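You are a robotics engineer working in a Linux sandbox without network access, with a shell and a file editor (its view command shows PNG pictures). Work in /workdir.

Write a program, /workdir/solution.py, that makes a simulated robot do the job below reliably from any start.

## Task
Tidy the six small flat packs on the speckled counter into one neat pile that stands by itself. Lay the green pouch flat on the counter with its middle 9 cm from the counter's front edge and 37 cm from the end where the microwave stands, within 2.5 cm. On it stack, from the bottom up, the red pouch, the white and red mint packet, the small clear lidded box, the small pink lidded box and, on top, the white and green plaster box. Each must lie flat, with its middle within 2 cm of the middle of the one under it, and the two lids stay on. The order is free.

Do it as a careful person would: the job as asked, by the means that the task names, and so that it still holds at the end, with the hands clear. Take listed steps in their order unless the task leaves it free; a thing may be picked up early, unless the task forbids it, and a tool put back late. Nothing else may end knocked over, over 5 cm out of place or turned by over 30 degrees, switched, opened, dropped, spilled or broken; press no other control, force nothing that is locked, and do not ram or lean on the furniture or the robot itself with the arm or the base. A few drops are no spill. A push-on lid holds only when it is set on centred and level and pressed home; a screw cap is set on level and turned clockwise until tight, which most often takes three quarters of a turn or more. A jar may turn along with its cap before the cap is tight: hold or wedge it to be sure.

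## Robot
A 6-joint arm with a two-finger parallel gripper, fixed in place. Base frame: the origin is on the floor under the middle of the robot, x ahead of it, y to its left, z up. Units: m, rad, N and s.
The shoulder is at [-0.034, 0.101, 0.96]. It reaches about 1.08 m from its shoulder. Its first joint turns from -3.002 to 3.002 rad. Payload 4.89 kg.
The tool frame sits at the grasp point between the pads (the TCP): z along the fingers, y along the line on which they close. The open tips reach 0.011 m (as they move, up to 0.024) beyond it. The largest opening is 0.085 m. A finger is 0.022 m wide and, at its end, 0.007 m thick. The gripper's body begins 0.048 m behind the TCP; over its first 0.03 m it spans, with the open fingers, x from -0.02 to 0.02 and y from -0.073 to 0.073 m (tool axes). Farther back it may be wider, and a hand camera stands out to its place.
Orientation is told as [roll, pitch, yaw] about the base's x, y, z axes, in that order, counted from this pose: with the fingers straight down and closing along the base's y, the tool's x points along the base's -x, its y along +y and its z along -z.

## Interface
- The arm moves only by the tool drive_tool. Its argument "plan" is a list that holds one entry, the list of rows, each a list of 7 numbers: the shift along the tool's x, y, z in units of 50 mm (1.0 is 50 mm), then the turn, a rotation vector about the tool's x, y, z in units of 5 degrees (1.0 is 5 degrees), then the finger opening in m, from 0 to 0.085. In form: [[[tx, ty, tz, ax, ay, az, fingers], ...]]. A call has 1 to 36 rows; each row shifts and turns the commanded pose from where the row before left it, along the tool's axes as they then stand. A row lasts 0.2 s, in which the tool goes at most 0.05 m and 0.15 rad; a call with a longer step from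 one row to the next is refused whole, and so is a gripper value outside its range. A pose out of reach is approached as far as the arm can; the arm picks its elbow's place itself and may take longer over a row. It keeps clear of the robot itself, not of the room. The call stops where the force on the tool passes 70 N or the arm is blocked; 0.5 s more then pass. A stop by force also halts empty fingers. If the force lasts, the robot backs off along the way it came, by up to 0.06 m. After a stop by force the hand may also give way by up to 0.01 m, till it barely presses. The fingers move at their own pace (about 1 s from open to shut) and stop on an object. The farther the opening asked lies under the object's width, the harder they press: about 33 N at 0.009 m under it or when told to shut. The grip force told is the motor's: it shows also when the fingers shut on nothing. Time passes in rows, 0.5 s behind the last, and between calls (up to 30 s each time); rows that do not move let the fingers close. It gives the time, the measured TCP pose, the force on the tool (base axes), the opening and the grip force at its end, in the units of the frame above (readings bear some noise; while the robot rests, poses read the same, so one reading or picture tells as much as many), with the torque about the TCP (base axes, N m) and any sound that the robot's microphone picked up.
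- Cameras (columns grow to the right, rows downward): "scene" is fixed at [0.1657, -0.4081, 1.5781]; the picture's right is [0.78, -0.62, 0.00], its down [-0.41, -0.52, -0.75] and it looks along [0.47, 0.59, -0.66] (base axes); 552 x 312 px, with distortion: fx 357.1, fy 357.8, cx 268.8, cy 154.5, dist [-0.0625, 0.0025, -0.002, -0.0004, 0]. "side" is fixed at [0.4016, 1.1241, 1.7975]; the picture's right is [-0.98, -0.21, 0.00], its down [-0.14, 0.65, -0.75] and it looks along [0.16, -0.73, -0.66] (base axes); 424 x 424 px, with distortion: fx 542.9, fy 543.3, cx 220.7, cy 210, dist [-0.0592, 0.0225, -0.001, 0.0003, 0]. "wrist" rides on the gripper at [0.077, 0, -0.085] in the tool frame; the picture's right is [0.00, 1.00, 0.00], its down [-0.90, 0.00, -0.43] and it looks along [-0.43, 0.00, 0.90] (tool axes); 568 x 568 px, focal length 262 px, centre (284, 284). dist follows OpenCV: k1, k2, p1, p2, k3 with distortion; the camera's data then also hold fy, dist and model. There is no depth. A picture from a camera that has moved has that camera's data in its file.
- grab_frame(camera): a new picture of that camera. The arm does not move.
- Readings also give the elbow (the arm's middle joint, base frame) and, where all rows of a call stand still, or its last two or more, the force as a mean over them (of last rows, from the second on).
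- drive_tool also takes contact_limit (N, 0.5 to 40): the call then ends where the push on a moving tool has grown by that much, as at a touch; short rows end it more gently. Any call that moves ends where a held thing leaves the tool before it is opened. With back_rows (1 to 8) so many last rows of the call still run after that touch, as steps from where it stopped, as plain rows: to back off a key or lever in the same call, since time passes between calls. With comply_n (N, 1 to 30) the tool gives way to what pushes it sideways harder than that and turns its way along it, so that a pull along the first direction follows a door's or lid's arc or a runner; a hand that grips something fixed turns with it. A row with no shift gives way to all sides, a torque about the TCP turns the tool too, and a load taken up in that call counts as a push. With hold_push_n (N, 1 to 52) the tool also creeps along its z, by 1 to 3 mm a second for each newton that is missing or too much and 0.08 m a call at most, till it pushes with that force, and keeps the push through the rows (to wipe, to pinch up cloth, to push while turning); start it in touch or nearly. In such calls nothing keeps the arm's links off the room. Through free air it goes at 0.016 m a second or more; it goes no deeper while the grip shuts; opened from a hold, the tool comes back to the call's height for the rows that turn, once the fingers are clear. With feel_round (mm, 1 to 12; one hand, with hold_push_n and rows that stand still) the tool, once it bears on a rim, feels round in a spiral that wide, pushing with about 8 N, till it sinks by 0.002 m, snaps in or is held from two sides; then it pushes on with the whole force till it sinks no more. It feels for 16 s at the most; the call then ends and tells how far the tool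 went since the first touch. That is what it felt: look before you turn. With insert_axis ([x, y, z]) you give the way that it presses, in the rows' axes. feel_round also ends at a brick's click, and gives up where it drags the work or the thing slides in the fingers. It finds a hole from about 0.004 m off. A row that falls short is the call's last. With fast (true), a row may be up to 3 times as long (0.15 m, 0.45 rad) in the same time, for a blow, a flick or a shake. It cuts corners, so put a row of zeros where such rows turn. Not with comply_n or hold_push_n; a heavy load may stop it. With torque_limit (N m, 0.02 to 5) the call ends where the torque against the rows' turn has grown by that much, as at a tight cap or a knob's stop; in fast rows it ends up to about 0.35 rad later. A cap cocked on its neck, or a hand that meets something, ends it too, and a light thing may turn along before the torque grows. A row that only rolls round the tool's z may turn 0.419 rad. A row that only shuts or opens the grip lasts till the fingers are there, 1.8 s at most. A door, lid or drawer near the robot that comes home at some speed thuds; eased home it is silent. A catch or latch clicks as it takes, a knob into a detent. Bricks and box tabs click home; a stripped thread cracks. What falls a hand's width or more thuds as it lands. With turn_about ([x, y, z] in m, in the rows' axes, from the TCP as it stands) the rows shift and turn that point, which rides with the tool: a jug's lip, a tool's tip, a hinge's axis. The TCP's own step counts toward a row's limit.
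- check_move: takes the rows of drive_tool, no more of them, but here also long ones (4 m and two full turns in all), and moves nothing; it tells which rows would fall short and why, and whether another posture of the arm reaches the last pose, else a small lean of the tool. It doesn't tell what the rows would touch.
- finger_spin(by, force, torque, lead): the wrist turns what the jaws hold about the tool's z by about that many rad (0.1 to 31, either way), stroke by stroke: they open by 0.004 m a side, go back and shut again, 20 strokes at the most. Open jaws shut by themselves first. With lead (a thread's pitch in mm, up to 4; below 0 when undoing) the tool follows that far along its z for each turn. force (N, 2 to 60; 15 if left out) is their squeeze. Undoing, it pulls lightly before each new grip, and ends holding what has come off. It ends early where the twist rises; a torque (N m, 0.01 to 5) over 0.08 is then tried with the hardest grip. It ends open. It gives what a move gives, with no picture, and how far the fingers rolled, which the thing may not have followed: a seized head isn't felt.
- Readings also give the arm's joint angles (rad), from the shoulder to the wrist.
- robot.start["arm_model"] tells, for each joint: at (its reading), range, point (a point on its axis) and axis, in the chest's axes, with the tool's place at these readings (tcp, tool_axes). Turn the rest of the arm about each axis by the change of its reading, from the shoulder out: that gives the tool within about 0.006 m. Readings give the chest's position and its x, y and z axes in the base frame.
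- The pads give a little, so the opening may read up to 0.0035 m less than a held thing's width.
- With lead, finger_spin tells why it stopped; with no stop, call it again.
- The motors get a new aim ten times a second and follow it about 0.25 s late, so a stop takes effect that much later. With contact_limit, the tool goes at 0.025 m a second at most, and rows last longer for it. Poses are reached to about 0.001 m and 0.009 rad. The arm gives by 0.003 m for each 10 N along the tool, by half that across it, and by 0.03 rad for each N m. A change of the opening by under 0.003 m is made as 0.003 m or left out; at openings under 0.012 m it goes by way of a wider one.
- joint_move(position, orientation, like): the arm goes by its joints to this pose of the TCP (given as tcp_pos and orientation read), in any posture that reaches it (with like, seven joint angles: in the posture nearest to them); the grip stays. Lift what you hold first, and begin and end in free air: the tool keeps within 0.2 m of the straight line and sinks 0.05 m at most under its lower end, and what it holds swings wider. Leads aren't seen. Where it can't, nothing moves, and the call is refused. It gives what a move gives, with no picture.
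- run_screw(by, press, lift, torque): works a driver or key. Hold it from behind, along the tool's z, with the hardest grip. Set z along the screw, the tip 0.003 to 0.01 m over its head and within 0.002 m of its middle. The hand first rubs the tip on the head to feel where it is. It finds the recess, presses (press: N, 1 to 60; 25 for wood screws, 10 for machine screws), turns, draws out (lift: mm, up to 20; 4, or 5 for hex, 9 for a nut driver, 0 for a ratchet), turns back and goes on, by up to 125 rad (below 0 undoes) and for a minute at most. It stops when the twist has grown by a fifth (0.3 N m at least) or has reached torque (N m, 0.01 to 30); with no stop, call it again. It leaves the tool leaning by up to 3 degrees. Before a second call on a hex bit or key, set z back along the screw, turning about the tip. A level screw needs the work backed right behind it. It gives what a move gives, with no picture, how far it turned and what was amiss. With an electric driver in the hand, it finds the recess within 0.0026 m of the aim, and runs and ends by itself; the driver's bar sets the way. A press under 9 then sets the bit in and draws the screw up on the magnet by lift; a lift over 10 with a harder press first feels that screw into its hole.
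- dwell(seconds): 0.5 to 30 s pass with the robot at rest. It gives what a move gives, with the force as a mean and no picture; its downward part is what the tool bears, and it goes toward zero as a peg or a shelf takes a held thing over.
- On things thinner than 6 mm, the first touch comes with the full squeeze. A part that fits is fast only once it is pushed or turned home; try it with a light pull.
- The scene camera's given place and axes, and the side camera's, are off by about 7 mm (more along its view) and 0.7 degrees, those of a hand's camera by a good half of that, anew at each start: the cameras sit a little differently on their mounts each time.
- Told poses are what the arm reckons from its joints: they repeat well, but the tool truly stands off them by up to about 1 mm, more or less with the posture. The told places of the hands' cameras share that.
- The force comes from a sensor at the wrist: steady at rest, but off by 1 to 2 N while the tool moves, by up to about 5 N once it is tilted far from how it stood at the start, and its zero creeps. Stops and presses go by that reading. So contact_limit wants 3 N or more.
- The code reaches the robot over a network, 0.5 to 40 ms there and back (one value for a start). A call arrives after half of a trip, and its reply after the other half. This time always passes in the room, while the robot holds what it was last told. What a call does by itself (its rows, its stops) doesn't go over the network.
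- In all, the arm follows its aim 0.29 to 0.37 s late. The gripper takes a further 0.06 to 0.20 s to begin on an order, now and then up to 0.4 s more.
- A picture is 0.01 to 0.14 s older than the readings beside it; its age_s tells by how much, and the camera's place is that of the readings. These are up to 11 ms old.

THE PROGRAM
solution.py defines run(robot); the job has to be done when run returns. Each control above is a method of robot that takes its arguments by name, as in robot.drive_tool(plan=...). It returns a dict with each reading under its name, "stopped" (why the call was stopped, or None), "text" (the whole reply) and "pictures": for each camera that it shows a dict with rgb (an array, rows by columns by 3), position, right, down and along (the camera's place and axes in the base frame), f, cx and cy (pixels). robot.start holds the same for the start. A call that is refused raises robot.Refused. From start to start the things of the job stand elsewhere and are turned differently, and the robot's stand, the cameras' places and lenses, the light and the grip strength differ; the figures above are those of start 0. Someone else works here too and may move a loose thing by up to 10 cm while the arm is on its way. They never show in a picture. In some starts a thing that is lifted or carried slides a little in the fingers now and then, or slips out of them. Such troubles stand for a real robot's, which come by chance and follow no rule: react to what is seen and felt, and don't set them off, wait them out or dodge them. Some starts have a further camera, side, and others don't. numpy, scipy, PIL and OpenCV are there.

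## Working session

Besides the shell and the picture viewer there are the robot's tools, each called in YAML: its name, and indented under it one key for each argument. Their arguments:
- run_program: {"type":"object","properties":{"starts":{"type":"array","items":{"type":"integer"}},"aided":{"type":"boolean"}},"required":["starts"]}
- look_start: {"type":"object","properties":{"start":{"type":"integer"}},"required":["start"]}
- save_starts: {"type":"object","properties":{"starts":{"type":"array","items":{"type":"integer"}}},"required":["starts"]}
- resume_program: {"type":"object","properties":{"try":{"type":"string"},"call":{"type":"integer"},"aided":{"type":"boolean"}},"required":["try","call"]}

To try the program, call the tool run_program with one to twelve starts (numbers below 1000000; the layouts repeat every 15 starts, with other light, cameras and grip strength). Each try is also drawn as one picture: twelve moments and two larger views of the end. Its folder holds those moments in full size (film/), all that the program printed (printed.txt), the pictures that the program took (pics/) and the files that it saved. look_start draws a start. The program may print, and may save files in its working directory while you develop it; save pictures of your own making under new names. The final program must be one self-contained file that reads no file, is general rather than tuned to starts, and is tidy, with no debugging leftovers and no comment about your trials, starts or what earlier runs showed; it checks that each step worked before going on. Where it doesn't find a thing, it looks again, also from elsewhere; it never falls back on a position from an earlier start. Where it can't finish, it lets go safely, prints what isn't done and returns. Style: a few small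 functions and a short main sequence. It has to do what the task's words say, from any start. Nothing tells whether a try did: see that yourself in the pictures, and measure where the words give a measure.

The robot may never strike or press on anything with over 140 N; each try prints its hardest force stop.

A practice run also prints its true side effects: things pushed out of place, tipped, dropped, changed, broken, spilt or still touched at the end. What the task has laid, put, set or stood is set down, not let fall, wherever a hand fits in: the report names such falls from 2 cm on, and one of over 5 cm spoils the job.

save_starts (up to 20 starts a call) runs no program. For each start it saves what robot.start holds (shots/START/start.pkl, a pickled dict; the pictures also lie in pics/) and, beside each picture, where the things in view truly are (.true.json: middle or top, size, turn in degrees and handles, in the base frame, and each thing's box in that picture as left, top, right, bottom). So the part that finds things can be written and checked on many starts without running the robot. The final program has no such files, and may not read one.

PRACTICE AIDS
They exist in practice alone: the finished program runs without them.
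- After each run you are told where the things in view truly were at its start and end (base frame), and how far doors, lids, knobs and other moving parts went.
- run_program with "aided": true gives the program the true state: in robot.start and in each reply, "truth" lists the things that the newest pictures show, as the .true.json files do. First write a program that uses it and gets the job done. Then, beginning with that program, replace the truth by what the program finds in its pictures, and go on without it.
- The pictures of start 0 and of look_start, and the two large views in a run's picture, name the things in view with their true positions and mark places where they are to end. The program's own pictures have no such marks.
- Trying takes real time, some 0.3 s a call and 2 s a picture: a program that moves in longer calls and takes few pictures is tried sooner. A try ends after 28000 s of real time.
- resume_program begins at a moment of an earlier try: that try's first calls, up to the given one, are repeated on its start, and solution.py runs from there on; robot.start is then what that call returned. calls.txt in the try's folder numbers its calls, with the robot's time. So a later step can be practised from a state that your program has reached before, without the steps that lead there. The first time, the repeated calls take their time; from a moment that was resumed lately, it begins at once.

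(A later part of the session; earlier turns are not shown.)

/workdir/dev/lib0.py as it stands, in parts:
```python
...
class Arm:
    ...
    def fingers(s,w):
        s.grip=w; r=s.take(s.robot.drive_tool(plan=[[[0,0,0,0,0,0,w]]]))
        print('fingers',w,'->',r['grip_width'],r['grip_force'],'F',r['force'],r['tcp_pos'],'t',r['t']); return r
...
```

View /workdir/v/a.png

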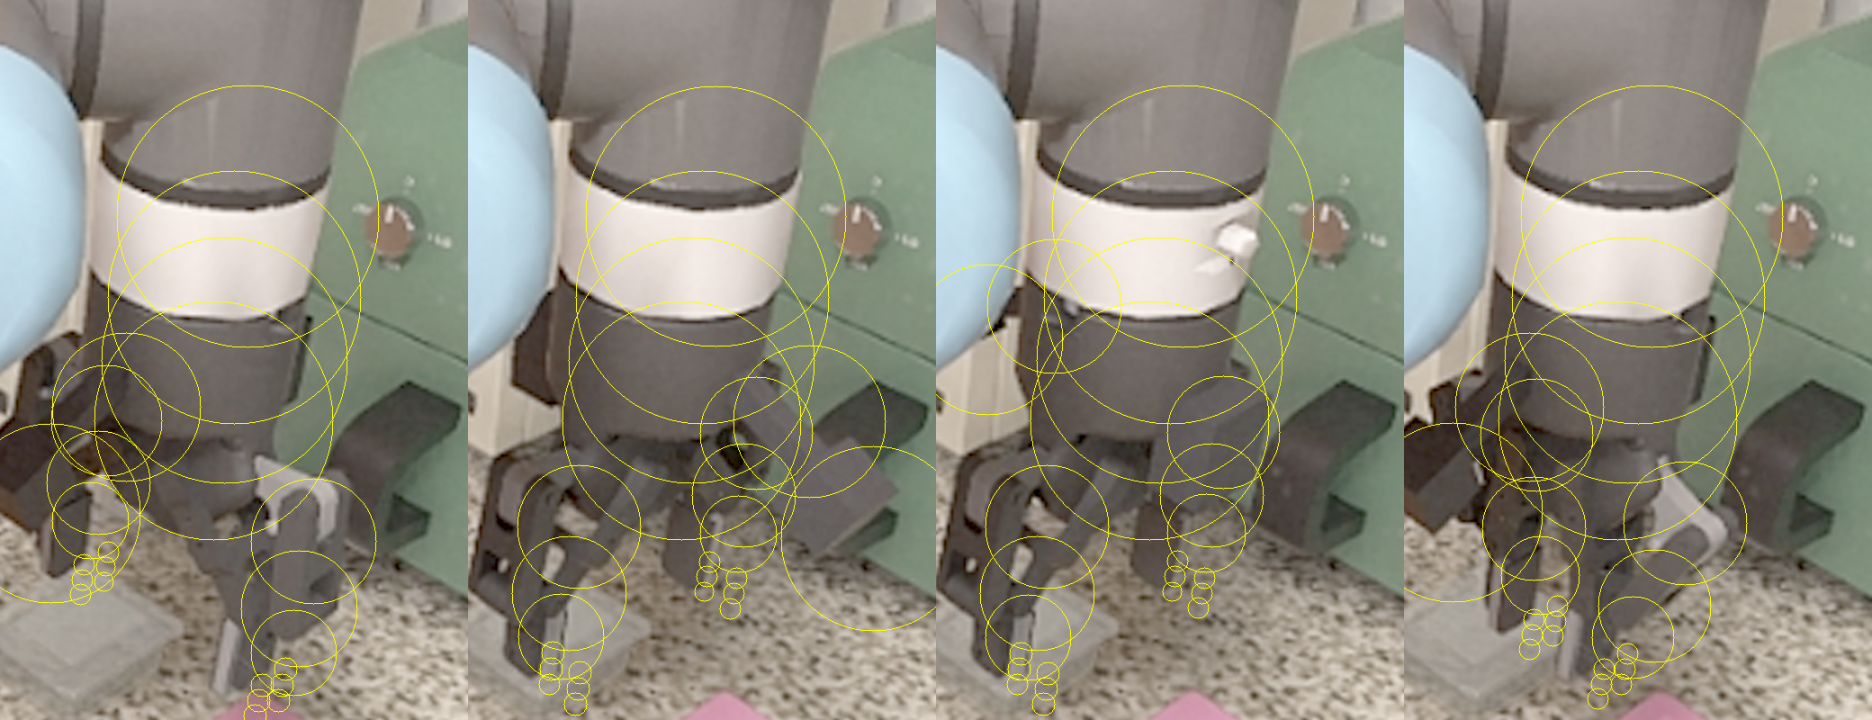

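```bash
cd /workdir; df -h . | tail -1; mkdir -p src; cat > src/p1_core.py <<'E'
"""Stack the six flat packs on the counter.

Lengths are in metres and angles in degrees. Once the counter is found, all places are in its
frame: the origin is the top's front corner at the microwave end, x runs into the counter, y along
it towards that end, z up.

A spot is where a pack lies: [x, y, z of its underside, direction of its long side].
A stance is a pose of the hand: [x, y, z of the TCP, heading, lean]. The fingers lean from the
vertical towards the heading, and the line on which they close is always level.
"""
from collections import namedtuple
from itertools import combinations, product

import cv2
import numpy as np
from scipy.optimize import least_squares
from scipy.spatial.transform import Rotation

Pack = namedtuple("Pack", "name length width height")
GREEN = Pack("green pouch", 0.110, 0.075, 0.007)
RED = Pack("red pouch", 0.110, 0.075, 0.007)
MINT = Pack("mint packet", 0.100, 0.060, 0.008)
CLEAR = Pack("clear box", 0.093, 0.078, 0.036)
PINK = Pack("pink box", 0.083, 0.073, 0.030)
PLASTER = Pack("plaster box", 0.075, 0.060, 0.018)
PACKS = (GREEN, RED, MINT, CLEAR, PINK, PLASTER)

ASKED = np.array([0.09, -0.37])
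PILE = ASKED - [0.008, 0]  # a little forward, so that the boxes pass the microwave's handle
OPEN = 0.085
MARGIN = 0.005

# What is built in around the work place, as x, y and z ranges in the counter's frame.
KITCHEN = np.array([
    [0.182, 0.520, -0.517, -0.025, 0.012, 0.290],  # microwave
    [0.137, 0.182, -0.382, -0.366, 0.060, 0.245],  # its handle
    [0.165, 0.182, -0.482, -0.436, 0.134, 0.180],  # its dial
    [0.268, 0.550, -0.870, -0.610, 0.012, 0.320],  # air fryer
    [0.200, 0.270, -0.760, -0.720, 0.060, 0.150],  # its handle
    [0.048, 0.325, -1.070, -0.900, 0.000, 0.190],  # toaster
    [0.030, 0.060, -1.005, -0.965, 0.140, 0.180],  # its lever
    [-0.03, 0.600, 0.0300, 0.6000, -0.85, 0.025],  # chest fridge
    [0.280, 0.600, -1.500, 0.0000, 0.550, 1.200],  # wall cupboards
])
FIXTURES = np.c_[(KITCHEN[:, ::2] + KITCHEN[:, 1::2]) / 2, np.diff(KITCHEN)[:, ::2] / 2,
                 np.zeros(len(KITCHEN))]
COUNTER = np.array([0.3, -1.0, -0.405, 0.3, 1.0, 0.4, 0.0])


class Setback(Exception):
    """A step did not work; the job goes on from a new look."""


# ---------------------------------------------------------------- geometry

def wrap(angle):
    """The same axis direction, between -90 and 90."""
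    return (angle + 90) % 180 - 90


def turned(angle):
    return Rotation.from_euler("z", np.asarray(angle)[..., None], degrees=True).as_matrix()


def tool_axes(stance):
    angles = np.stack([-stance[..., 4], stance[..., 3]], -1)
    return Rotation.from_euler("yz", angles, degrees=True).as_matrix() * [-1, 1, -1]


def finger_reach(opening):
    return np.interp(opening, [0, 0.04, 0.06, 0.075, OPEN], [0.0238, 0.0224, 0.0187, 0.0144, 0.011])


def tips_at(point, heading, lean, opening):
    """The stance with the fingertips over the point and their lowest edge at its height."""
    reach, tilt = finger_reach(opening), np.radians(lean)
    offset = [-(reach - 0.005) * np.sin(tilt), 0, reach * np.cos(tilt) + 0.011 * np.sin(tilt)]
    return np.r_[point + turned(heading) @ offset, heading, lean]


def backed_off(stance, rise):
    """The stance drawn back along the fingers until it is higher by rise."""
    along = tool_axes(stance)[:, 2]
    return stance + np.r_[along * rise / along[2], 0, 0]


def shifted(place, x=0.0, y=0.0, z=0.0):
    return place + np.r_[x, y, z, np.zeros(len(place) - 3)]


def between(stops, step=0.01, turn=5.0):
    """Stances or spots in small steps along the straight legs that join the stops."""
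    steps = [stops[0]]
    for a, b in zip(stops, stops[1:]):
        count = max(np.linalg.norm((b - a)[:3]) / step, np.linalg.norm((b - a)[3:]) / turn, 1)
        steps += list(np.linspace(a, b, int(np.ceil(count)) + 1)[1:])
    return np.array(steps)


def hand_balls(stances, opening):
    """Balls [x, y, z, radius] that cover the fingers, the gripper's body and its camera."""
    reach, half = finger_reach(opening), opening / 2
    balls = [(0, 0, -back, 0.041) for back in (0.1, 0.125, 0.15, 0.175, 0.2)]
    balls += [(0.082, 0, -0.098, 0.025), (0.055, 0, -0.12, 0.022)]
    for side in (-1, 1):
        balls += [(x, side * (half + 0.0035), reach - back, 0.004)
                  for x in (-0.007, 0.007) for back in (0.004, 0.012, 0.02)]
        balls += [(0, side * (half + 0.009), reach - 0.036, 0.016),
                  (0, side * (0.7 * half + 0.021), reach - 0.056, 0.022),
                  (0, side * (0.5 * half + 0.029), -0.075, 0.022)]
    balls = np.array(balls)
    centres = stances[:, None, :3] + balls[:, :3] @ tool_axes(stances).transpose(0, 2, 1)
    return np.dstack([centres, np.tile(balls[:, 3], (len(stances), 1))])


def wrist_balls(stances, shoulder):
    """Balls that cover the three wrist joints, or None if the arm cannot take a stance well."""
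    along = tool_axes(stances)[:, :, 2]
    third = stances[:, :3] - 0.242 * along
    out = third - shoulder
    swing = np.arctan2(out[:, 1], out[:, 0]) - np.arcsin(0.134 / np.hypot(out[:, 0], out[:, 1]))
    across = np.stack([-np.sin(swing), np.cos(swing), 0 * swing], -1)
    link = np.cross(along, across)
    link /= np.linalg.norm(link, axis=1, keepdims=True)
    second = third - 0.1 * link
    first = second - 0.127 * across
    if np.linalg.norm(first - shoulder, axis=1).max() > 0.805 or abs((along * across).sum(1)).max() > 0.6:
        return None
    centres = np.stack([third, third - 0.02 * along, (second + third) / 2, second - 0.02 * link,
                        (first + second) / 2, first - 0.025 * across], 1)
    return np.dstack([centres, np.full(centres.shape[:2], 0.05)])


def pack_balls(pack, spots):
    """Points (balls without a radius) along the upper and lower rim of a pack."""
    rim = [p for t in np.linspace(-1, 1, 9) for p in ((t, -1), (t, 1), (-1, t), (1, t))]
    points = np.array([(u / 2, v / 2, w) for u, v in rim for w in (0.2, 1)]) * pack[1:]
    points = spots[:, None, :3] + points @ turned(spots[:, 3]).transpose(0, 2, 1)
    return np.dstack([points, np.zeros(points.shape[:2])])


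def obstacles(spots, but=None):
    """Boxes [middle, half size, direction]. What may be set down on is lowered by the margin."""
    packs = [np.r_[shifted(s, z=p.height / 2 - MARGIN)[:3], np.array(p[1:]) / 2, s[3]]
             for p, s in spots.items() if p != but]
    return np.vstack([FIXTURES, COUNTER, *packs])


def gap(balls, boxes):
    """The least distance between any of the balls and any of the boxes."""
    balls = balls.reshape(-1, 4)
    local = (balls[:, :3] - boxes[:, None, :3]) @ turned(boxes[:, 6])
    outside = np.maximum(abs(local) - boxes[:, None, 3:6], 0)
    return (np.linalg.norm(outside, axis=-1) - balls[:, 3]).min()


# ---------------------------------------------------------------- the arm

class Arm:
    """Moves the hand from stance to stance in the counter's frame."""

    def __init__(self, robot):
        self.robot = robot
        self.origin, self.bearing = np.zeros(3), 0.0
        self.opening = OPEN
        self.reading = robot.start
        self.aim = self.measured_axes()

    def local(self, point):
        return (np.asarray(point) - self.origin) @ turned(self.bearing)

    def measured_axes(self):
        return Rotation.from_euler("xyz", self.reading["orientation"]).as_matrix() * [-1, 1, -1]

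    @property
    def stance(self):
        axes = turned(-self.bearing) @ self.aim
        heading = np.arctan2(-axes[0, 1], axes[1, 1])
        lean = np.arctan2(-axes[2, 0], -axes[2, 2])
        return np.r_[self.local(self.reading["tcp_pos"]), np.degrees([heading, lean])]

    @property
    def shoulder(self):
        start = self.robot.start
        return self.local(np.add(start["chest position"], start["arm_model"]["point"][0]))

    def clearance(self, stops, opening, boxes):
        stances = between(stops)
        wrist = wrist_balls(stances, self.shoulder)
        return -1 if wrist is None else gap(np.hstack([hand_balls(stances, opening), wrist]), boxes)

    def drive(self, rows, **options):
        for first in range(0, len(rows), 36):
            self.reading = self.robot.drive_tool(plan=[rows[first:first + 36]], **options)
            if self.reading["stopped"]:
                break

    def move(self, target, step=0.03, touch=None):
        """Go straight to the stance. With touch (N), stop at a contact; tells whether it arrived."""
        stances = between([self.stance, target], step, 6.0)
        axes = [turned(-self.bearing) @ self.aim, *tool_axes(stances[1:])]
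        rows = [np.r_[(q - p)[:3] @ a / 0.05, Rotation.from_matrix(a.T @ b).as_rotvec(degrees=True) / 5,
                      self.opening].tolist()
                for p, q, a, b in zip(stances, stances[1:], axes, axes[1:])]
        self.drive(rows, **({"contact_limit": touch} if touch else {}))
        self.aim = turned(self.bearing) @ axes[-1]
        askew = Rotation.from_matrix(self.aim.T @ self.measured_axes()).magnitude() > 0.025
        if askew:
            self.aim = self.measured_axes()
        return not (self.reading["stopped"] or askew or np.linalg.norm((self.stance - target)[:3]) > 0.01)

    def go(self, *stops, **options):
        for stop in stops:
            if not self.move(stop, **options):
                raise Setback(f"a move ended early ({self.reading['stopped'] or 'out of reach'})")

    def set_fingers(self, opening):
        self.opening = float(opening)
        self.drive([[0.0] * 6 + [self.opening]])

    def holds(self, span):
        return abs(self.reading["grip_width"] - span) < 0.004 and self.reading["grip_force"] > 5
E
cat > src/p3_plan.py <<'E'


# ---------------------------------------------------------------- planning

Carry = namedtuple("Carry", "hover opening span grip way place")
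Slide = namedtuple("Slide", "hover opening start end")


def lane(stance):
    """A stance high over the counter's front edge, where the hand can travel and turn freely."""
    return np.r_[0.01, stance[1], 0.17, stance[3:]]


def carry_way(pack, spot, goal, lean, spots):
    """Spots through which a held pack goes: low over the counter, and up only beside the goal."""
    front = min(spot[0], max(goal[0], PILE[0]))
    floor = [s[2] + p.height for p, s in spots.items()
             if p != pack and np.linalg.norm((s - goal)[:2]) > 0.03
             and min(spot[1], goal[1]) - 0.15 < s[1] < max(spot[1], goal[1]) + 0.15]
    high = max(spot[2], goal[2], *floor, 0) + 0.012
    low = high if abs(spot[1] - goal[1]) < 0.13 else max(spot[2], *floor, 0) + 0.012
    beside = np.clip(spot[1], goal[1] - 0.13, goal[1] + 0.13)
    return np.array([[spot[0], spot[1], low, spot[3]], [front, spot[1], low, spot[3]],
                     [front, spot[1], low, goal[3]], [front, beside, low, goal[3]],
                     [front, beside, high, goal[3]], [goal[0], goal[1], high, goal[3]], goal])


def grasps(pack, spot):
    """Ways to pinch a pack, the plainest first: its outline along the hand, heading, lean, offset."""
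    outlines = [(pack, 0), (pack._replace(length=pack.width, width=pack.length), 90)]
    leans = (5, 15, 25) if pack.height < 0.01 else (5, 15, 25, 35)
    ways = [(lean + 1000 * back + abs(heading) / 10 + turn / 2, outline, heading, lean, back)
            for (outline, turn), lean, back in product(outlines, leans, (0, 0.008, 0.016))
            for heading in wrap(spot[3] + turn) + np.array([-180, 0, 180])
            if outline.width < OPEN - 0.005 and abs(heading) < 110]
    return [way[1:] for way in sorted(ways)]


def plan_carry(arm, pack, spot, goal, spots):
    """The first grasp with which the pack gets from its spot to the goal without touching anything."""
    boxes = obstacles(spots, but=pack)
    for outline, heading, lean, back in grasps(pack, spot):
        def holding(at):
            tips = at[:3] + turned(at[3]) @ [-back, 0, max(0.001, pack.height - 0.015)]
            return tips_at(tips, at[3], lean, outline.width)

        start, opening = np.r_[spot[:3], heading], min(outline.width + 0.018, OPEN)
        grip, place = holding(start), holding(goal)
        hover = backed_off(grip, 0.06)
        if arm.clearance([grip], opening, boxes) < MARGIN:
            continue
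        way = carry_way(pack, start, goal, lean, spots)
        stances = [holding(at) for at in way]
        if (arm.clearance([lane(hover), hover, grip], opening, boxes) > MARGIN
                and arm.clearance([place, backed_off(place, 0.06)], opening, boxes) > MARGIN
                and arm.clearance([grip, *stances], outline.width, boxes) > MARGIN
                and gap(pack_balls(outline, between([start, *way])), boxes) > MARGIN / 2):
            return Carry(hover, opening, outline.width, grip, stances[:-1], place)
    return None


def plan_press(arm, pack, spot, shift, boxes):
    """How two fingertips can press on a pack and draw it along by the shift."""
    opening = pack.width - 0.02
    ways = product((0, 20, -20, 40, -40, 60, -60), (10, 20, 30, 40, 48), (0, 0.008))
    for heading, lean, back in sorted(ways, key=lambda w: abs(w[0]) / 2 + w[1] + 1000 * w[2]):
        start, end = (tips_at(at[:3] + turned(heading + turn) @ [-back, 0, pack.height],
                              heading + turn, lean, opening - 0.002)
                      for at, turn in ((spot, 0), (spot + shift, shift[3])))
        hover, leave = backed_off(start, 0.05), backed_off(end, 0.05)
        if (arm.clearance([start], opening, boxes) > MARGIN and
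                arm.clearance([lane(hover), hover, start, end, leave, lane(leave)], opening, boxes) > MARGIN):
            return Slide(hover, opening, start, end)
    return None


def plan_slide(arm, pack, spot, goal, spots):
    """The shortest slide after which the pack can be carried, even if it lags behind the fingers."""
    boxes = obstacles(spots, but=pack)
    room = min(MARGIN, gap(pack_balls(pack, spot[None]), boxes) - 0.001)
    shifts = np.array(list(product(np.arange(-0.2, 0.07, 0.02), np.arange(-0.12, 0.13, 0.03), [0],
                                   (0, 20, -20, 40, -40))))
    for shift in shifts[np.argsort(np.hypot(shifts[:, 0], 1.5 * shifts[:, 1]) + abs(shifts[:, 3]) / 500)]:
        end = spot + shift
        if (0.045 < end[0] and end[1] < -0.04
                and gap(pack_balls(pack, between([spot, end])), boxes) > room
                and all(plan_carry(arm, pack, at, goal, spots) for at in (spot + 0.7 * shift, end))):
            slide = plan_press(arm, pack, spot, shift, boxes)
            if slide:
                return slide
    return None
E
cat > dev/plantest.py <<'E'
import json,pickle,glob,time,sys
exec(open('src/p1_core.py').read()+open('src/p3_plan.py').read())
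np.set_printoptions(precision=3,suppress=True,linewidth=200)
def truth_spots(things,origin):
    out={}
    for t in things:
        if 'size' not in t or 'centre' not in t: continue
        c=np.array(t['centre'])-origin; n=t['name']
        pack={'kelp pouch':GREEN,'chilli pouch':RED,'mint packet':MINT,'plaster box':PLASTER}.get(n)
        if pack: out[pack]=np.r_[c[:2],max(0,round(c[2]-pack.height/2,3)),wrap(t['yaw']+90)]
        if n=='food box lid':
            pack=CLEAR if t['size'][0]>0.088 else PINK
            out[pack]=np.r_[c[:2],max(0,round(c[2]+0.004-pack.height,3)),wrap(t['yaw'])]
    return out
class R: pass
def load(s):
    r=R(); r.start=pickle.load(open(f'shots/{s}/start.pkl','rb'))
    things=[t for f in glob.glob(f'shots/{s}/pics/*.true.json') for t in json.load(open(f))['things']]
    p=truth_spots(things,np.array([0,0,.85]))[PINK]
    arm=Arm(r); arm.origin=np.array([p[0]-0.07,p[1]+0.8,0.85])
    return arm,truth_spots(things,arm.origin)
if __name__=='__main__':
  for s in range(15):
    arm,spots=load(s); z=0; print('start',s,arm.origin)
    for pack in PACKS:
        goal=np.r_[PILE,z,0]; t=time.time()
        p=plan_carry(arm,pack,spots[pack],goal,spots) or plan_slide(arm,pack,spots[pack],goal,spots)
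        if p is None or isinstance(p,Slide) or p.grip[4]>5: print('  ',pack.name,spots[pack],type(p).__name__,p and ((p.start,p.end-p.start) if isinstance(p,Slide) else (p.grip,p.span)),round(time.time()-t,2))
        spots[pack]=goal; z+=pack.height
E
python3 dev/plantest.py
```

```text
/dev/vda        252G  1.5G   80G   2% /
start 0 [0.55 0.6  0.85]Traceback (most recent call last):
  File "/workdir/dev/plantest.py", line 27, in <module>
    p=plan_carry(arm,pack,spots[pack],goal,spots) or plan_slide(arm,pack,spots[pack],goal,spots)
      ~~~~~~~~~~^^^^^^^^^^^^^^^^^^^^^^^^^^^^^^^^^
  File "<string>", line 270, in plan_carry
  File "<string>", line 267, in holding
  File "<string>", line 78, in tips_at
    res = self.concatenate(tuple(objs), axis=axis)
ValueError: all the input arrays must have same number of dimensions, but the array at index 0 has 2 dimension(s) and the array at index 1 has 1 dimension(s)
```

```bash
cd /workdir; python3 - <<'E'
s=open('src/p1_core.py').read()
s=s.replace('''    return Rotation.from_euler("z", np.asarray(angle)[..., None], degrees=True).as_matrix()
''','''    """The matrix (or matrices) of a turn about the vertical."""
    return Rotation.from_rotvec(np.multiply.outer(angle, [0.0, 0.0, 1.0]), degrees=True).as_matrix()
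''')
open('src/p1_core.py','w').write(s)
E
python3 dev/plantest.py
```

```text
start 0 [0.55 0.6  0.85]
   green pouch [  0.111  -0.088   0.    -90.   ] Slide (array([ 0.108, -0.088,  0.029,  0.   , 10.   ]), array([-0.02,  0.  ,  0.  ,  0.  ,  0.  ])) 0.04
start 1 [0.6  0.6  0.85]
   red pouch [  0.108  -0.248   0.    -90.   ] Slide (array([ 0.105, -0.248,  0.029,  0.   , 10.   ]), array([-0.02,  0.  ,  0.  ,  0.  ,  0.  ])) 0.03
   mint packet [ 0.141 -0.486  0.     0.   ] Slide (array([ 0.13 , -0.486,  0.032,  0.   , 10.   ]), array([-0.02,  0.  ,  0.  ,  0.  ,  0.  ])) 0.08
   plaster box [  0.231  -0.721   0.    -25.   ] NoneType None 16.23
start 2 [0.55 0.6  0.85]
   mint packet [ 0.092 -0.586  0.     0.   ] Slide (array([ 0.089, -0.586,  0.032,  0.   , 10.   ]), array([-0.  ,  0.03,  0.  ,  0.  ,  0.  ])) 0.03
   plaster box [ 0.121 -0.469  0.     3.   ] Slide (array([ 0.118, -0.469,  0.042,  0.   , 10.   ]), array([-0.04,  0.  ,  0.  ,  0.  ,  0.  ])) 0.06
start 3 [0.55 0.55 0.85]
   green pouch [  0.109  -0.091   0.    -90.   ] Slide (array([ 0.106, -0.091,  0.029,  0.   , 10.   ]), array([-0.02,  0.  ,  0.  ,  0.  ,  0.  ])) 0.03
   mint packet [ 0.047 -0.575  0.     0.   ] Slide (array([ 0.044, -0.575,  0.032,  0.   , 10.   ]), array([  0.   ,   0.001,  -0.   , -20.   ,   0.   ])) 0.02
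start 4 [0.65 0.6  0.85]
start 5 [0.65 0.55 0.85]
   mint packet [ 0.176 -0.713  0.     0.   ] Carry (array([ 0.172, -0.713,  0.022,  0.   , 15.   ]), 0.06) 0.01
start 6 [0.55 0.6  0.85]
   plaster box [  0.229  -0.716   0.    -28.   ] NoneType None 16.43
start 7 [0.6  0.6  0.85]
   green pouch [  0.127  -0.055   0.    -90.   ] Slide (array([ 0.124, -0.055,  0.029,  0.   , 10.   ]), array([-0.04,  0.  ,  0.  ,  0.  ,  0.  ])) 0.04
   red pouch [  0.114  -0.249   0.    -90.   ] Slide (array([ 0.111, -0.249,  0.029,  0.   , 10.   ]), array([-0.02,  0.  ,  0.  ,  0.  ,  0.  ])) 0.03
   plaster box [  0.208  -0.722   0.    -17.   ] Carry (array([  0.195,  -0.718,   0.025, -17.   ,  25.   ]), 0.06) 0.01
start 8 [0.6  0.6  0.85]
   green pouch [  0.107  -0.053   0.    -90.   ] Slide (array([ 0.104, -0.053,  0.029,  0.   , 10.   ]), array([-0.02,  0.  ,  0.  ,  0.  ,  0.  ])) 0.03
   plaster box [  0.228  -0.609   0.    -11.   ] Slide (array([ 0.225, -0.609,  0.042,  0.   , 10.   ]), array([-0.02,  0.  ,  0.  ,  0.  ,  0.  ])) 0.16
start 9 [0.6  0.6  0.85]
   red pouch [  0.116  -0.207   0.    -90.   ] Slide (array([ 0.113, -0.207,  0.029,  0.   , 10.   ]), array([-0.02,  0.  ,  0.  ,  0.  ,  0.  ])) 0.03
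   mint packet [ 0.04  -0.571  0.     0.   ] Carry (array([ 0.018, -0.571,  0.023,  0.   , 25.   ]), 0.06) 0.01
start 10 [0.4  0.8  0.85]
   green pouch [  0.08  -0.08   0.   -90.  ] Slide (array([ 0.077, -0.08 ,  0.029,  0.   , 10.   ]), array([-0.02,  0.  ,  0.  ,  0.  ,  0.  ])) 0.03
   red pouch [  0.115  -0.21    0.    -90.   ] Slide (array([ 0.11, -0.21,  0.03,  0.  , 20.  ]), array([-0.02,  0.  ,  0.  ,  0.  ,  0.  ])) 0.03
   plaster box [ 0.25  -0.563  0.    62.   ] Slide (array([ 0.232, -0.57 ,  0.042, 20.   , 40.   ]), array([-0.06, -0.03,  0.  ,  0.  ,  0.  ])) 0.27
start 11 [0.6  0.6  0.85]
   plaster box [ 0.205 -0.576  0.    16.   ] Carry (array([ 0.186, -0.581,  0.024, 16.   , 15.   ]), 0.06) 0.01
start 12 [0.6  0.6  0.85]
   green pouch [  0.15   -0.047   0.    -90.   ] Slide (array([ 0.147, -0.047,  0.029,  0.   , 10.   ]), array([-0.08,  0.  ,  0.  ,  0.  ,  0.  ])) 0.12
   red pouch [  0.116  -0.203   0.    -90.   ] Slide (array([ 0.113, -0.203,  0.029,  0.   , 10.   ]), array([-0.02,  0.  ,  0.  ,  0.  ,  0.  ])) 0.03
start 13 [0.6  0.55 0.85]
   plaster box [  0.229  -0.571   0.    -90.   ] Slide (array([ 0.223, -0.573,  0.043, 20.   , 20.   ]), array([-0.04,  0.  ,  0.  ,  0.  ,  0.  ])) 0.05
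start 14 [0.6  0.55 0.85]
   red pouch [  0.13   -0.247   0.    -90.   ] Slide (array([ 0.127, -0.247,  0.029,  0.   , 10.   ]), array([-0.04,  0.  ,  0.  ,  0.  ,  0.  ])) 0.04
   plaster box [  0.195  -0.793   0.    -33.   ] Slide (array([ 0.181, -0.793,  0.043,  0.   , 20.   ]), array([-0.02,  0.  ,  0.  ,  0.  ,  0.  ])) 0.04
```

```bash
cd /workdir; python3 - <<'E'
s=open('src/p3_plan.py').read()
i=s.index('def plan_press')
s=s[:i]+'''def presses(arm, pack, spot, boxes):
    """Ways in which two fingertips can press on a pack, the plainest first: (opening, stance)."""
    ways = product((0, 20, -20, 40, -40, 60, -60), (10, 20, 30, 40, 46), (0, 0.008, 0.016, 0.024),
                   (pack.width - 0.02, 0.02))
    found = []
    for heading, lean, back, opening in sorted(ways, key=lambda w: abs(w[0]) / 2 + w[1] + 1000 * (w[2] - w[3])):
        tips = np.array([[-back, side * (opening / 2 + 0.004), 0] for side in (-1, 1)])
        on_top = (abs(tips @ turned(spot[3] - heading)) < np.array(pack[1:]) / 2 - [0.006, 0.005, 0]).all()
        start = tips_at(spot[:3] + turned(heading) @ [-back, 0, pack.height], heading, lean, opening)
        hover = backed_off(start, 0.05)
        if on_top and all(arm.clearance(way, opening, boxes) > MARGIN
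                          for way in ([start], [lane(hover), hover, start])):
            found.append((opening, start))
    return found[:12]


def plan_slide(arm, pack, spot, goal, spots):
    """The shortest slide after which the pack can be carried, even if it lags behind the fingers."""
    boxes = obstacles(spots, but=pack)
    room = min(MARGIN, gap(pack_balls(pack, spot[None]), boxes) - 0.001)
    starts = presses(arm, pack, spot, boxes)
    shifts = np.array(list(product(np.arange(-0.21, 0.07, 0.03), np.arange(-0.12, 0.13, 0.03), [0],
                                   (0, 25, -25, 50, -50))))
    for shift in shifts[np.argsort(np.hypot(shifts[:, 0], 1.5 * shifts[:, 1]) + abs(shifts[:, 3]) / 300)]:
        end = spot + shift
        if not (starts and 0.045 < end[0] and end[1] < -0.04
                and gap(pack_balls(pack, between([spot, end])), boxes) > room
                and all(plan_carry(arm, pack, at, goal, spots) for at in (spot + 0.7 * shift, end))):
            continue
        for opening, start in starts:
            stop = np.r_[end[:3] + turned(shift[3]) @ (start - np.r_[spot, 0])[:3], start[3] + shift[3], start[4]]
            leave = backed_off(stop, 0.05)
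            if arm.clearance([start, stop, leave, lane(leave)], opening, boxes) > MARGIN:
                return Slide(backed_off(start, 0.05), opening, start, stop)
    return None
'''
s=s.replace("leans = (5, 15, 25) if pack.height < 0.01 else (5, 15, 25, 35)","leans = (5, 15) if pack.height < 0.01 else (5, 15, 25)")
s=s.replace("(0, 0.008, 0.016))\n            for heading","(0, 0.008))\n            for heading")
s=s.replace("def carry_way(pack, spot, goal, lean, spots)","def carry_way(pack, spot, goal, spots)").replace("carry_way(pack, start, goal, lean, spots)","carry_way(pack, start, goal, spots)")
open('src/p3_plan.py','w').write(s)
s=open('src/p1_core.py').read()
s=s.replace("np.array(p[1:]) / 2, s[3]]","np.array(p[1:]) / 2 + [0.003, 0.003, 0], s[3]]")
open('src/p1_core.py','w').write(s)
E
python3 dev/plantest.py | cut -c1-170
```

```text
start 0 [0.55 0.6  0.85]
   green pouch [  0.111  -0.088   0.    -90.   ] Slide (array([ 0.108, -0.088,  0.028,  0.   , 10.   ]), array([-0.03,  0.  ,  0.  ,  0.  ,  0.  ])) 0.2
start 1 [0.6  0.6  0.85]
   red pouch [  0.108  -0.248   0.    -90.   ] Slide (array([ 0.105, -0.248,  0.028,  0.   , 10.   ]), array([-0.03,  0.  ,  0.  ,  0.  ,  0.  ])) 0.2
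   mint packet [ 0.141 -0.486  0.     0.   ] Slide (array([ 0.13 , -0.486,  0.032,  0.   , 10.   ]), array([-0.03,  0.  ,  0.  ,  0.  ,  0.  ])) 0.16
   plaster box [  0.231  -0.721   0.    -25.   ] Slide (array([  0.196,  -0.708,   0.042, -20.   ,  46.   ]), array([-0.03,  0.  ,  0.  ,  0.  ,  0.  ])) 0.09
start 2 [0.55 0.6  0.85]
   mint packet [ 0.092 -0.586  0.     0.   ] Slide (array([ 0.089, -0.586,  0.033,  0.   , 10.   ]), array([0.06, 0.03, 0.  , 0.  , 0.  ])) 0.14
   plaster box [ 0.121 -0.469  0.     3.   ] Slide (array([ 0.118, -0.47 ,  0.042, 20.   , 10.   ]), array([ 0.  , -0.03,  0.  ,  0.  ,  0.  ])) 0.14
start 3 [0.55 0.55 0.85]
   green pouch [  0.109  -0.091   0.    -90.   ] Slide (array([ 0.106, -0.091,  0.028,  0.   , 10.   ]), array([-0.03,  0.  ,  0.  ,  0.  ,  0.  ])) 0.2
   mint packet [ 0.047 -0.575  0.     0.   ] Slide (array([ 0.044, -0.575,  0.032,  0.   , 10.   ]), array([0.  , 0.03, 0.  , 0.  , 0.  ])) 0.16
start 4 [0.65 0.6  0.85]
start 5 [0.65 0.55 0.85]
   mint packet [ 0.176 -0.713  0.     0.   ] Carry (array([ 0.172, -0.713,  0.022,  0.   , 15.   ]), 0.06) 0.01
start 6 [0.55 0.6  0.85]
   plaster box [  0.229  -0.716   0.    -28.   ] Slide (array([  0.219,  -0.698,   0.041, -60.   ,  46.   ]), array([-0.03,  0.  ,  0.  ,  0.  ,  0.  ])) 0.1
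start 7 [0.6  0.6  0.85]
   green pouch [  0.127  -0.055   0.    -90.   ] Slide (array([ 0.124, -0.055,  0.028,  0.   , 10.   ]), array([-0.06,  0.  ,  0.  ,  0.  ,  0.  ])) 0.21
   red pouch [  0.114  -0.249   0.    -90.   ] Slide (array([ 0.111, -0.249,  0.028,  0.   , 10.   ]), array([-0.03,  0.  ,  0.  ,  0.  ,  0.  ])) 0.2
   plaster box [  0.208  -0.722   0.    -17.   ] Carry (array([  0.195,  -0.718,   0.025, -17.   ,  25.   ]), 0.06) 0.01
start 8 [0.6  0.6  0.85]
   green pouch [  0.107  -0.053   0.    -90.   ] Slide (array([ 0.104, -0.053,  0.028,  0.   , 10.   ]), array([-0.03,  0.  ,  0.  ,  0.  ,  0.  ])) 0.2
   plaster box [  0.228  -0.609   0.    -11.   ] Slide (array([ 0.225, -0.609,  0.042,  0.   , 10.   ]), array([-0.03,  0.  ,  0.  ,  0.  ,  0.  ])) 0.23
start 9 [0.6  0.6  0.85]
   red pouch [  0.116  -0.207   0.    -90.   ] Slide (array([ 0.113, -0.207,  0.028,  0.   , 10.   ]), array([-0.03,  0.  ,  0.  ,  0.  ,  0.  ])) 0.18
   mint packet [ 0.04  -0.571  0.     0.   ] Slide (array([ 0.037, -0.571,  0.032,  0.   , 10.   ]), array([0.03, 0.03, 0.  , 0.  , 0.  ])) 0.14
start 10 [0.4  0.8  0.85]
   green pouch [  0.08  -0.08   0.   -90.  ] Slide (array([ 0.077, -0.08 ,  0.028,  0.   , 10.   ]), array([-0.03,  0.  ,  0.  ,  0.  ,  0.  ])) 0.16
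   red pouch [  0.115  -0.21    0.    -90.   ] Slide (array([ 0.11 , -0.21 ,  0.029,  0.   , 20.   ]), array([-0.03,  0.  ,  0.  ,  0.  ,  0.  ])) 0.16
   plaster box [ 0.25  -0.563  0.    62.   ] Slide (array([ 0.237, -0.568,  0.043, 20.   , 20.   ]), array([-0.06, -0.03,  0.  ,  0.  ,  0.  ])) 0.16
start 11 [0.6  0.6  0.85]
   plaster box [ 0.205 -0.576  0.    16.   ] Carry (array([ 0.192, -0.58 ,  0.025, 16.   , 25.   ]), 0.06) 0.01
start 12 [0.6  0.6  0.85]
   green pouch [  0.15   -0.047   0.    -90.   ] Slide (array([ 0.147, -0.047,  0.028,  0.   , 10.   ]), array([-0.09,  0.  ,  0.  ,  0.  ,  0.  ])) 0.18
   red pouch [  0.116  -0.203   0.    -90.   ] Slide (array([ 0.113, -0.203,  0.028,  0.   , 10.   ]), array([-0.03,  0.  ,  0.  ,  0.  ,  0.  ])) 0.18
start 13 [0.6  0.55 0.85]
   plaster box [  0.229  -0.571   0.    -90.   ] Slide (array([ 0.223, -0.573,  0.043, 20.   , 20.   ]), array([-0.03,  0.  ,  0.  ,  0.  ,  0.  ])) 0.11
start 14 [0.6  0.55 0.85]
   red pouch [  0.13   -0.247   0.    -90.   ] Slide (array([ 0.127, -0.247,  0.028,  0.   , 10.   ]), array([-0.06,  0.  ,  0.  ,  0.  ,  0.  ])) 0.19
   plaster box [  0.195  -0.793   0.    -33.   ] Slide (array([ 0.181, -0.793,  0.043,  0.   , 20.   ]), array([-0.03,  0.03,  0.  ,  0.  ,  0.  ])) 0.13
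```

```bash
cd /workdir; python3 - <<'E'
s=open('src/p3_plan.py').read()
s=s.replace('''    for outline, heading, lean, back in grasps(pack, spot):
''','''    for (outline, heading, lean, back), play in product(grasps(pack, spot), (0.02, 0.012)):
''').replace("min(outline.width + 0.018, OPEN)","min(outline.width + play, OPEN)")
s=s.replace("starts and 0.045 < end[0] and","starts and 0.045 < end[0] < max(spot[0], 0.11) and")
open('src/p3_plan.py','w').write(s)
E
cat > dev/m1.py <<'E'

import pickle
np.set_printoptions(precision=4,suppress=True,linewidth=200)
SHOTS=[]
def truth_spots(things,origin):
    out={}
    for t in things:
        if 'size' not in t or 'centre' not in t: continue
        c=np.array(t['centre'])-origin; n=t['name']
        pack={'kelp pouch':GREEN,'chilli pouch':RED,'mint packet':MINT,'plaster box':PLASTER}.get(n)
        if pack: out[pack]=np.r_[c[:2],max(0,round(c[2]-pack.height/2-0.0002,3)),wrap(t['yaw']+90)]
        if n=='food box lid':
            pack=CLEAR if t['size'][0]>0.088 else PINK
            out[pack]=np.r_[c[:2],max(0,round(c[2]+0.004-pack.height,3)),wrap(t['yaw'])]
        if t.get('tilt',0)>2: print('   TILT',t)
    return out
def things(r):
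    t=r['truth']; return t['things'] if isinstance(t,dict) else t
def look(arm,spots,tag):
    arm.drive([[0.]*6+[arm.opening]])
    r=arm.robot.grab_frame(camera='wrist'); seen=truth_spots(things(r),arm.origin)
    pic=dict(r['pictures']['wrist']); pic['rgb']=cv2.imencode('.png',pic['rgb'])[1]
    pic.update(tag=tag,stance=arm.stance,opening=arm.reading['grip_width'],origin=arm.origin,truth={p.name:s for p,s in seen.items()},things=things(r),tcp=arm.reading['tcp_pos'],ori=arm.reading['orientation'])
    SHOTS.append(pic)
    for p,s in seen.items():
        if p in spots and tag[0] not in('held','placed','slid','held2') and np.linalg.norm((spots[p]-s)[:2])>0.004: print('   MOVED',p.name,spots[p],s,tag,arm.reading['t'])
        if not tag[0].startswith('held'): spots[p]=s
    return seen
def travel(arm,target,opening,spots):
    if abs(opening-arm.opening)>0.001: arm.opening=opening
    here=arm.stance
    near=np.linalg.norm((here-target)[:3])<0.03
    if arm.clearance([here,target],opening,obstacles(spots))>(0.002 if near else 0.02): arm.go(target)
    else: arm.go(lane(here),lane(target),target)
    arm.set_fingers(opening)
def survey(arm,spots):
    for y in (-0.15,-0.37,-0.58,-0.76):
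        travel(arm,np.array([0.05,y,0.2,0,25]),OPEN,spots); look(arm,spots,('survey',))
def slide(arm,plan):
    arm.go(backed_off(plan.start,0.006),touch=8)
    if arm.move(shifted(plan.start,z=-0.005),step=0.0008,touch=3.5): raise Setback('no touch')
    depth=arm.stance[2]-plan.start[2]
    arm.go(shifted(plan.start,z=depth-0.0012))
    print('   press depth',round(depth,4),arm.reading['force'])
    arm.go(shifted(plan.end,z=depth-0.0012),step=0.005,touch=12)
    print('   slid',arm.reading['force'])
    arm.go(shifted(plan.end,z=0.005),backed_off(plan.end,0.05))
def carry(arm,pack,plan,spots):
    arm.go(backed_off(plan.grip,pack.height*0.5+0.008),touch=8)
    arm.go(plan.grip,step=0.003,touch=5)
    print('   at grip',(arm.stance-plan.grip),arm.reading['force'])
    arm.set_fingers(plan.span-0.006)
    print('   gripped',arm.reading['grip_width'],arm.reading['grip_force'],arm.reading['force'])
    if not arm.holds(plan.span): raise Setback('no grip')
    for i,st in enumerate(plan.way):
        if np.abs((st-arm.stance)*[1,1,1,.002,.002]).max()<0.002: continue
        arm.go(st,step=0.02 if i else 0.005)
        if not arm.holds(plan.span): raise Setback('lost')
        if i in(0,len(plan.way)-1):
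            s=look(arm,spots,('held' if i==0 else 'held2',pack.name)).get(pack)
            if s is not None: print('   in hand',((s[:3]-arm.stance[:3])@turned(arm.stance[3])*1000).round(1),round(wrap(s[3]-arm.stance[3]),1),arm.reading['grip_width'],arm.reading['grip_force'])
    if arm.move(shifted(plan.place,z=-0.005),step=0.001,touch=3.5): raise Setback('no touch')
    print('   set down',(arm.stance-plan.place),arm.reading['force'],arm.reading['stopped'][:60])
    arm.set_fingers(plan.opening)
    arm.go(backed_off(plan.place,0.06),step=0.015)
def run(robot):
    arm=Arm(robot); spots={}
    p=truth_spots(things(robot.start),np.array([0,0,.85]))[PINK]
    arm.origin=np.array([p[0]-0.07,p[1]+0.8,0.85])
    try:
        s=shifted(arm.stance,z=0.03); s[3:]=0,20
        arm.go(s); look(arm,spots,('first',)); arm.go(shifted(s,y=0.05)); look(arm,spots,('second',))
        y=arm.stance[1]
        while True:
            arm.go(np.array([0.06,y,0.25,0,0])); look(arm,spots,('walk',))
            if y>-0.2: break
            y+=0.25
        arm.go(np.array([0.07,-0.15,0.2,0,0])); look(arm,spots,('corner',))
        arm.go(np.array([0.03,-0.15,0.14,-70,10])); look(arm,spots,('turn',))
        arm.go(np.array([0.03,-0.25,0.14,70,10])); look(arm,spots,('turn',))
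        survey(arm,spots)
        level=0; z=0
        for attempt in range(25):
            if level==6: break
            pack=PACKS[level]; goal=np.r_[PILE,sum(p.height for p in PACKS[:level]),0]
            try:
                for again in range(3):
                    spot=spots[pack]
                    plan=plan_carry(arm,pack,spot,goal,spots) or plan_slide(arm,pack,spot,goal,spots)
                    print(pack.name,spot,type(plan).__name__,plan and plan.hover,'t',arm.reading['t'])
                    travel(arm,plan.hover,plan.opening,spots)
                    if again and np.linalg.norm((spot-old)[:2])<0.004: break
                    old=spot
                    look(arm,spots,('hover',pack.name))
                if isinstance(plan,Slide):
                    slide(arm,plan); look(arm,spots,('slid',pack.name)); print('   lag',spots[pack]-spot-(plan.end-plan.start)[:4])
                else:
                    carry(arm,pack,plan,spots); look(arm,spots,('placed',pack.name)); print('   placed',spots[pack]-goal)
                    if np.linalg.norm((spots[pack]-goal)[:3])<0.008: level+=1
            except Setback as e:
                print('SETBACK',e,arm.reading['text'].split('\n')[0],arm.stance,arm.reading['grip_width'])
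                arm.set_fingers(OPEN); arm.move(backed_off(arm.stance,0.05)); look(arm,spots,('setback',pack.name)); survey(arm,spots)
        travel(arm,np.array([0.03,-0.37,0.2,0,25]),OPEN,spots); look(arm,spots,('end',))
        print('LEVEL',level)
    finally:
        pickle.dump(SHOTS,open('shots.pkl','wb'))
E
cat src/p1_core.py src/p3_plan.py dev/m1.py > solution.py
```

```text
(no output)
```

run_program:
  starts: [1]
  aided: true

```text
start 1: the program ran to its end; ended at 1061 s after 866 calls; force stops 0; side effects: none; picture: runs/005_start1/film.png
truly, at the start (base frame, m): kelp pouch middle [0.697, 0.507, 0.853], turned 180.0 degrees; chilli pouch middle [0.708, 0.352, 0.853], turned 180.0 degrees; mint packet middle [0.741, 0.114, 0.854], turned 90.0 degrees; food box middle [0.67, -0.07, 0.864], turned 180.0 degrees; food box middle [0.67, -0.2, 0.861], turned 180.0 degrees; food box lid middle [0.67, -0.07, 0.882], turned 180.0 degrees; plaster box middle [0.831, -0.121, 0.859], turned -115.0 degrees; food box lid middle [0.67, -0.2, 0.876], turned 180.0 degrees; microwave time dial middle [0.771, 0.141, 1.007], turned to -0.0 degrees (shut 0.0, open 330.0); microwave door middle [0.796, 0.386, 1.001], turned to 0.0 degrees (shut 0.0, open 100.0); microwave stop button middle [0.78, 0.163, 0.899], slid to -0.0 (shut 0.0, open 0.002); microwave start button middle [0.78, 0.119, 0.899], slid to -0.0 (shut 0.0, open 0.002)
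truly, at the end (base frame, m): kelp pouch middle [0.704, 0.505, 0.853], turned 180.0 degrees; chilli pouch middle [0.708, 0.352, 0.853], turned 180.0 degrees; mint packet middle [0.741, 0.114, 0.854], turned 90.0 degrees; food box middle [0.67, -0.07, 0.864], turned 180.0 degrees; food box middle [0.67, -0.2, 0.861], turned 180.0 degrees; food box lid middle [0.67, -0.07, 0.882], turned 180.0 degrees; plaster box middle [0.831, -0.121, 0.859], turned -115.0 degrees; food box lid middle [0.67, -0.2, 0.876], turned 180.0 degrees; microwave time dial middle [0.771, 0.141, 1.007], turned to -0.0 degrees (shut 0.0, open 330.0); microwave stop button middle [0.78, 0.163, 0.899], slid to -0.0 (shut 0.0, open 0.002); microwave door middle [0.796, 0.386, 1.001], turned to 0.0 degrees (shut 0.0, open 100.0); microwave start button middle [0.78, 0.119, 0.899], slid to -0.0 (shut 0.0, open 0.002); counter second drawer middle [0.795, 0.15, 0.724], slid to 0.0 (shut 0.0, open 0.37); air fryer temperature dial middle [0.866, -0.095, 1.08], turned to 0.0 degrees (shut 0.0, open 270.0); microwave turntable middle [0.977, 0.377, 0.898], turned to 0.0 degrees (shut 0.0, open 90.0); counter first drawer middle [0.795, 0.45, 0.724], slid to 0.0 (shut 0.0, open 0.37)
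truly, parts that move: microwave time dial turns from 0 (shut) to 330 (open) degrees: -0 at the start, -0 to -0 on the way, -0 at the end; microwave door turns from 0 (shut) to 100 (open) degrees: 0 at the start, 0 to 0 on the way, 0 at the end; microwave stop button slides from 0 (shut) to 2 (open) mm: -0 at the start, -0 to -0 on the way, -0 at the end; microwave start button slides from 0 (shut) to 2 (open) mm: -0 at the start, -0 to -0 on the way, -0 at the end; microwave turntable turns from 0 (shut) to 90 (open) degrees: 0 at the start, 0 to 0 on the way, 0 at the end; counter second drawer slides from 0 (shut) to 370 (open) mm: 0 at the start, 0 to 0 on the way, 0 at the end; counter first drawer slides from 0 (shut) to 370 (open) mm: 0 at the start, 0 to 0 on the way, 0 at the end; air fryer temperature dial turns from 0 (shut) to 270 (open) degrees: 0 at the start, 0 to 0 on the way, 0 at the end
TBACK no grip t: 788.5 [  0.1021  -0.0932   0.0177 -90.       5.    ] 0.0703
green pouch [  0.102  -0.094   0.    -90.   ] Carry [  0.102   -0.0879   0.0763 -90.       5.    ] t 811.9
green pouch [  0.102  -0.094   0.    -90.   ] Carry [  0.102   -0.0879   0.0763 -90.       5.    ] t 821.7
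   at grip [ 0.     -0.0001 -0.0001  0.      0.    ] [-0.2, -0.3, 0.6]
   gripped 0.0703 3.6 [-0.1, 0.0, 3.2]
SETBACK no grip t: 828.9 [  0.102   -0.0932   0.0176 -90.       5.    ] 0.0703
green pouch [  0.102  -0.094   0.    -90.   ] Carry [  0.102   -0.0879   0.0763 -90.       5.    ] t 852.3
green pouch [  0.102  -0.094   0.    -90.   ] Carry [  0.102   -0.0879   0.0763 -90.       5.    ] t 862.1
   at grip [ 0.0001 -0.0001 -0.0002  0.      0.    ] [0.5, 0.4, -0.8]
   gripped 0.0708 3.7 [-0.9, 0.6, 3.5]
SETBACK no grip t: 869.7 [  0.1018  -0.093    0.0177 -90.       5.    ] 0.0708
green pouch [  0.102  -0.094   0.    -90.   ] Carry [  0.102   -0.0879   0.0763 -90.       5.    ] t 893.1
green pouch [  0.102  -0.094   0.    -90.   ] Carry [  0.102   -0.0879   0.0763 -90.       5.    ] t 902.9
   at grip [0.0009 0.0001 0.0005 0.     0.    ] [0.6, 0.6, -0.1]
   gripped 0.0703 3.6 [-0.6, 1.1, 1.8]
SETBACK no grip t: 910.1 [  0.1028  -0.0931   0.0179 -90.       5.    ] 0.0703
green pouch [  0.103  -0.094   0.    -90.   ] Carry [  0.103   -0.0879   0.0763 -90.       5.    ] t 933.5
green pouch [  0.103  -0.094   0.    -90.   ] Carry [  0.103   -0.0879   0.0763 -90.       5.    ] t 943.3
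   at grip [ 0.0012 -0.0002  0.0001  0.      0.    ] [0.8, 0.8, 0.1]
   gripped 0.0703 3.4 [-1.1, -0.5, 2.4]
SETBACK no grip t: 950.7 [  0.1032  -0.0933   0.0178 -90.       5.    ] 0.0703
green pouch [  0.104  -0.094   0.    -90.   ] Carry [  0.104   -0.0879   0.0763 -90.       5.    ] t 974.3
green pouch [  0.104  -0.094   0.    -90.   ] Carry [  0.104   -0.0879   0.0763 -90.       5.    ] t 984.1
   at grip [ 0.0004 -0.     -0.0006  0.      0.    ] [-0.2, -0.2, -0.5]
   gripped 0.0708 4.1 [-1.0, -0.1, 3.4]
SETBACK no grip t: 991.3 [  0.1042  -0.093    0.0175 -90.       5.    ] 0.0708
green pouch [  0.104  -0.095   0.    -90.   ] Carry [  0.104   -0.0889   0.0763 -90.       5.    ] t 1015.1
green pouch [  0.104  -0.095   0.    -90.   ] Carry [  0.104   -0.0889   0.0763 -90.       5.    ] t 1024.9
   at grip [-0.0003 -0.0002 -0.0004  0.      0.    ] [0.5, 0.1, -0.6]
   gripped 0.0708 3.6 [-1.0, -0.3, 2.9]
SETBACK no grip t: 1032.1 [  0.1035  -0.0942   0.0177 -90.       5.    ] 0.0708
LEVEL 0
```

```bash
cd /workdir; python3 - <<'E'
s=open('dev/m1.py').read()
i=s.index('def run(robot)')
open('dev/m2.py','w').write(s[:i]+'''
def run(robot):
    arm=Arm(robot); spots={}
    p=truth_spots(things(robot.start),np.array([0,0,.85]))[PINK]
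    arm.origin=np.array([p[0]-0.07,p[1]+0.8,0.85])
    survey(arm,spots)
    for pack in (GREEN,MINT,PLASTER):
        spot=spots[pack]
        plan=plan_carry(arm,pack,spot,np.r_[PILE,0,0],spots)
        travel(arm,plan.hover,plan.opening,spots)
        arm.go(shifted(plan.grip,z=0.001),touch=8)
        for d in (0.0,0.003,0.006,0.009,0.012):
            arm.set_fingers(pack.width-d); arm.drive([[0.]*6+[arm.opening]]*3)
            print(pack.name,round(arm.opening,4),arm.reading['grip_width'],arm.reading['grip_force'],arm.reading['force'])
            if d in(0.006,0.009,0.012):
                print(arm.move(shifted(plan.grip,z=0.012),step=0.004),arm.reading['grip_width'],arm.reading['grip_force'],look(arm,spots,('held',)).get(pack))
                arm.move(shifted(plan.grip,z=0.001),step=0.004,touch=5)
        arm.set_fingers(OPEN); arm.go(plan.hover); print(look(arm,spots,('placed',)).get(pack))
    pickle.dump(SHOTS,open('shots.pkl','wb'))
''')
E
cat src/p1_core.py src/p3_plan.py dev/m2.py > solution.py
```

```text
(no output)
```

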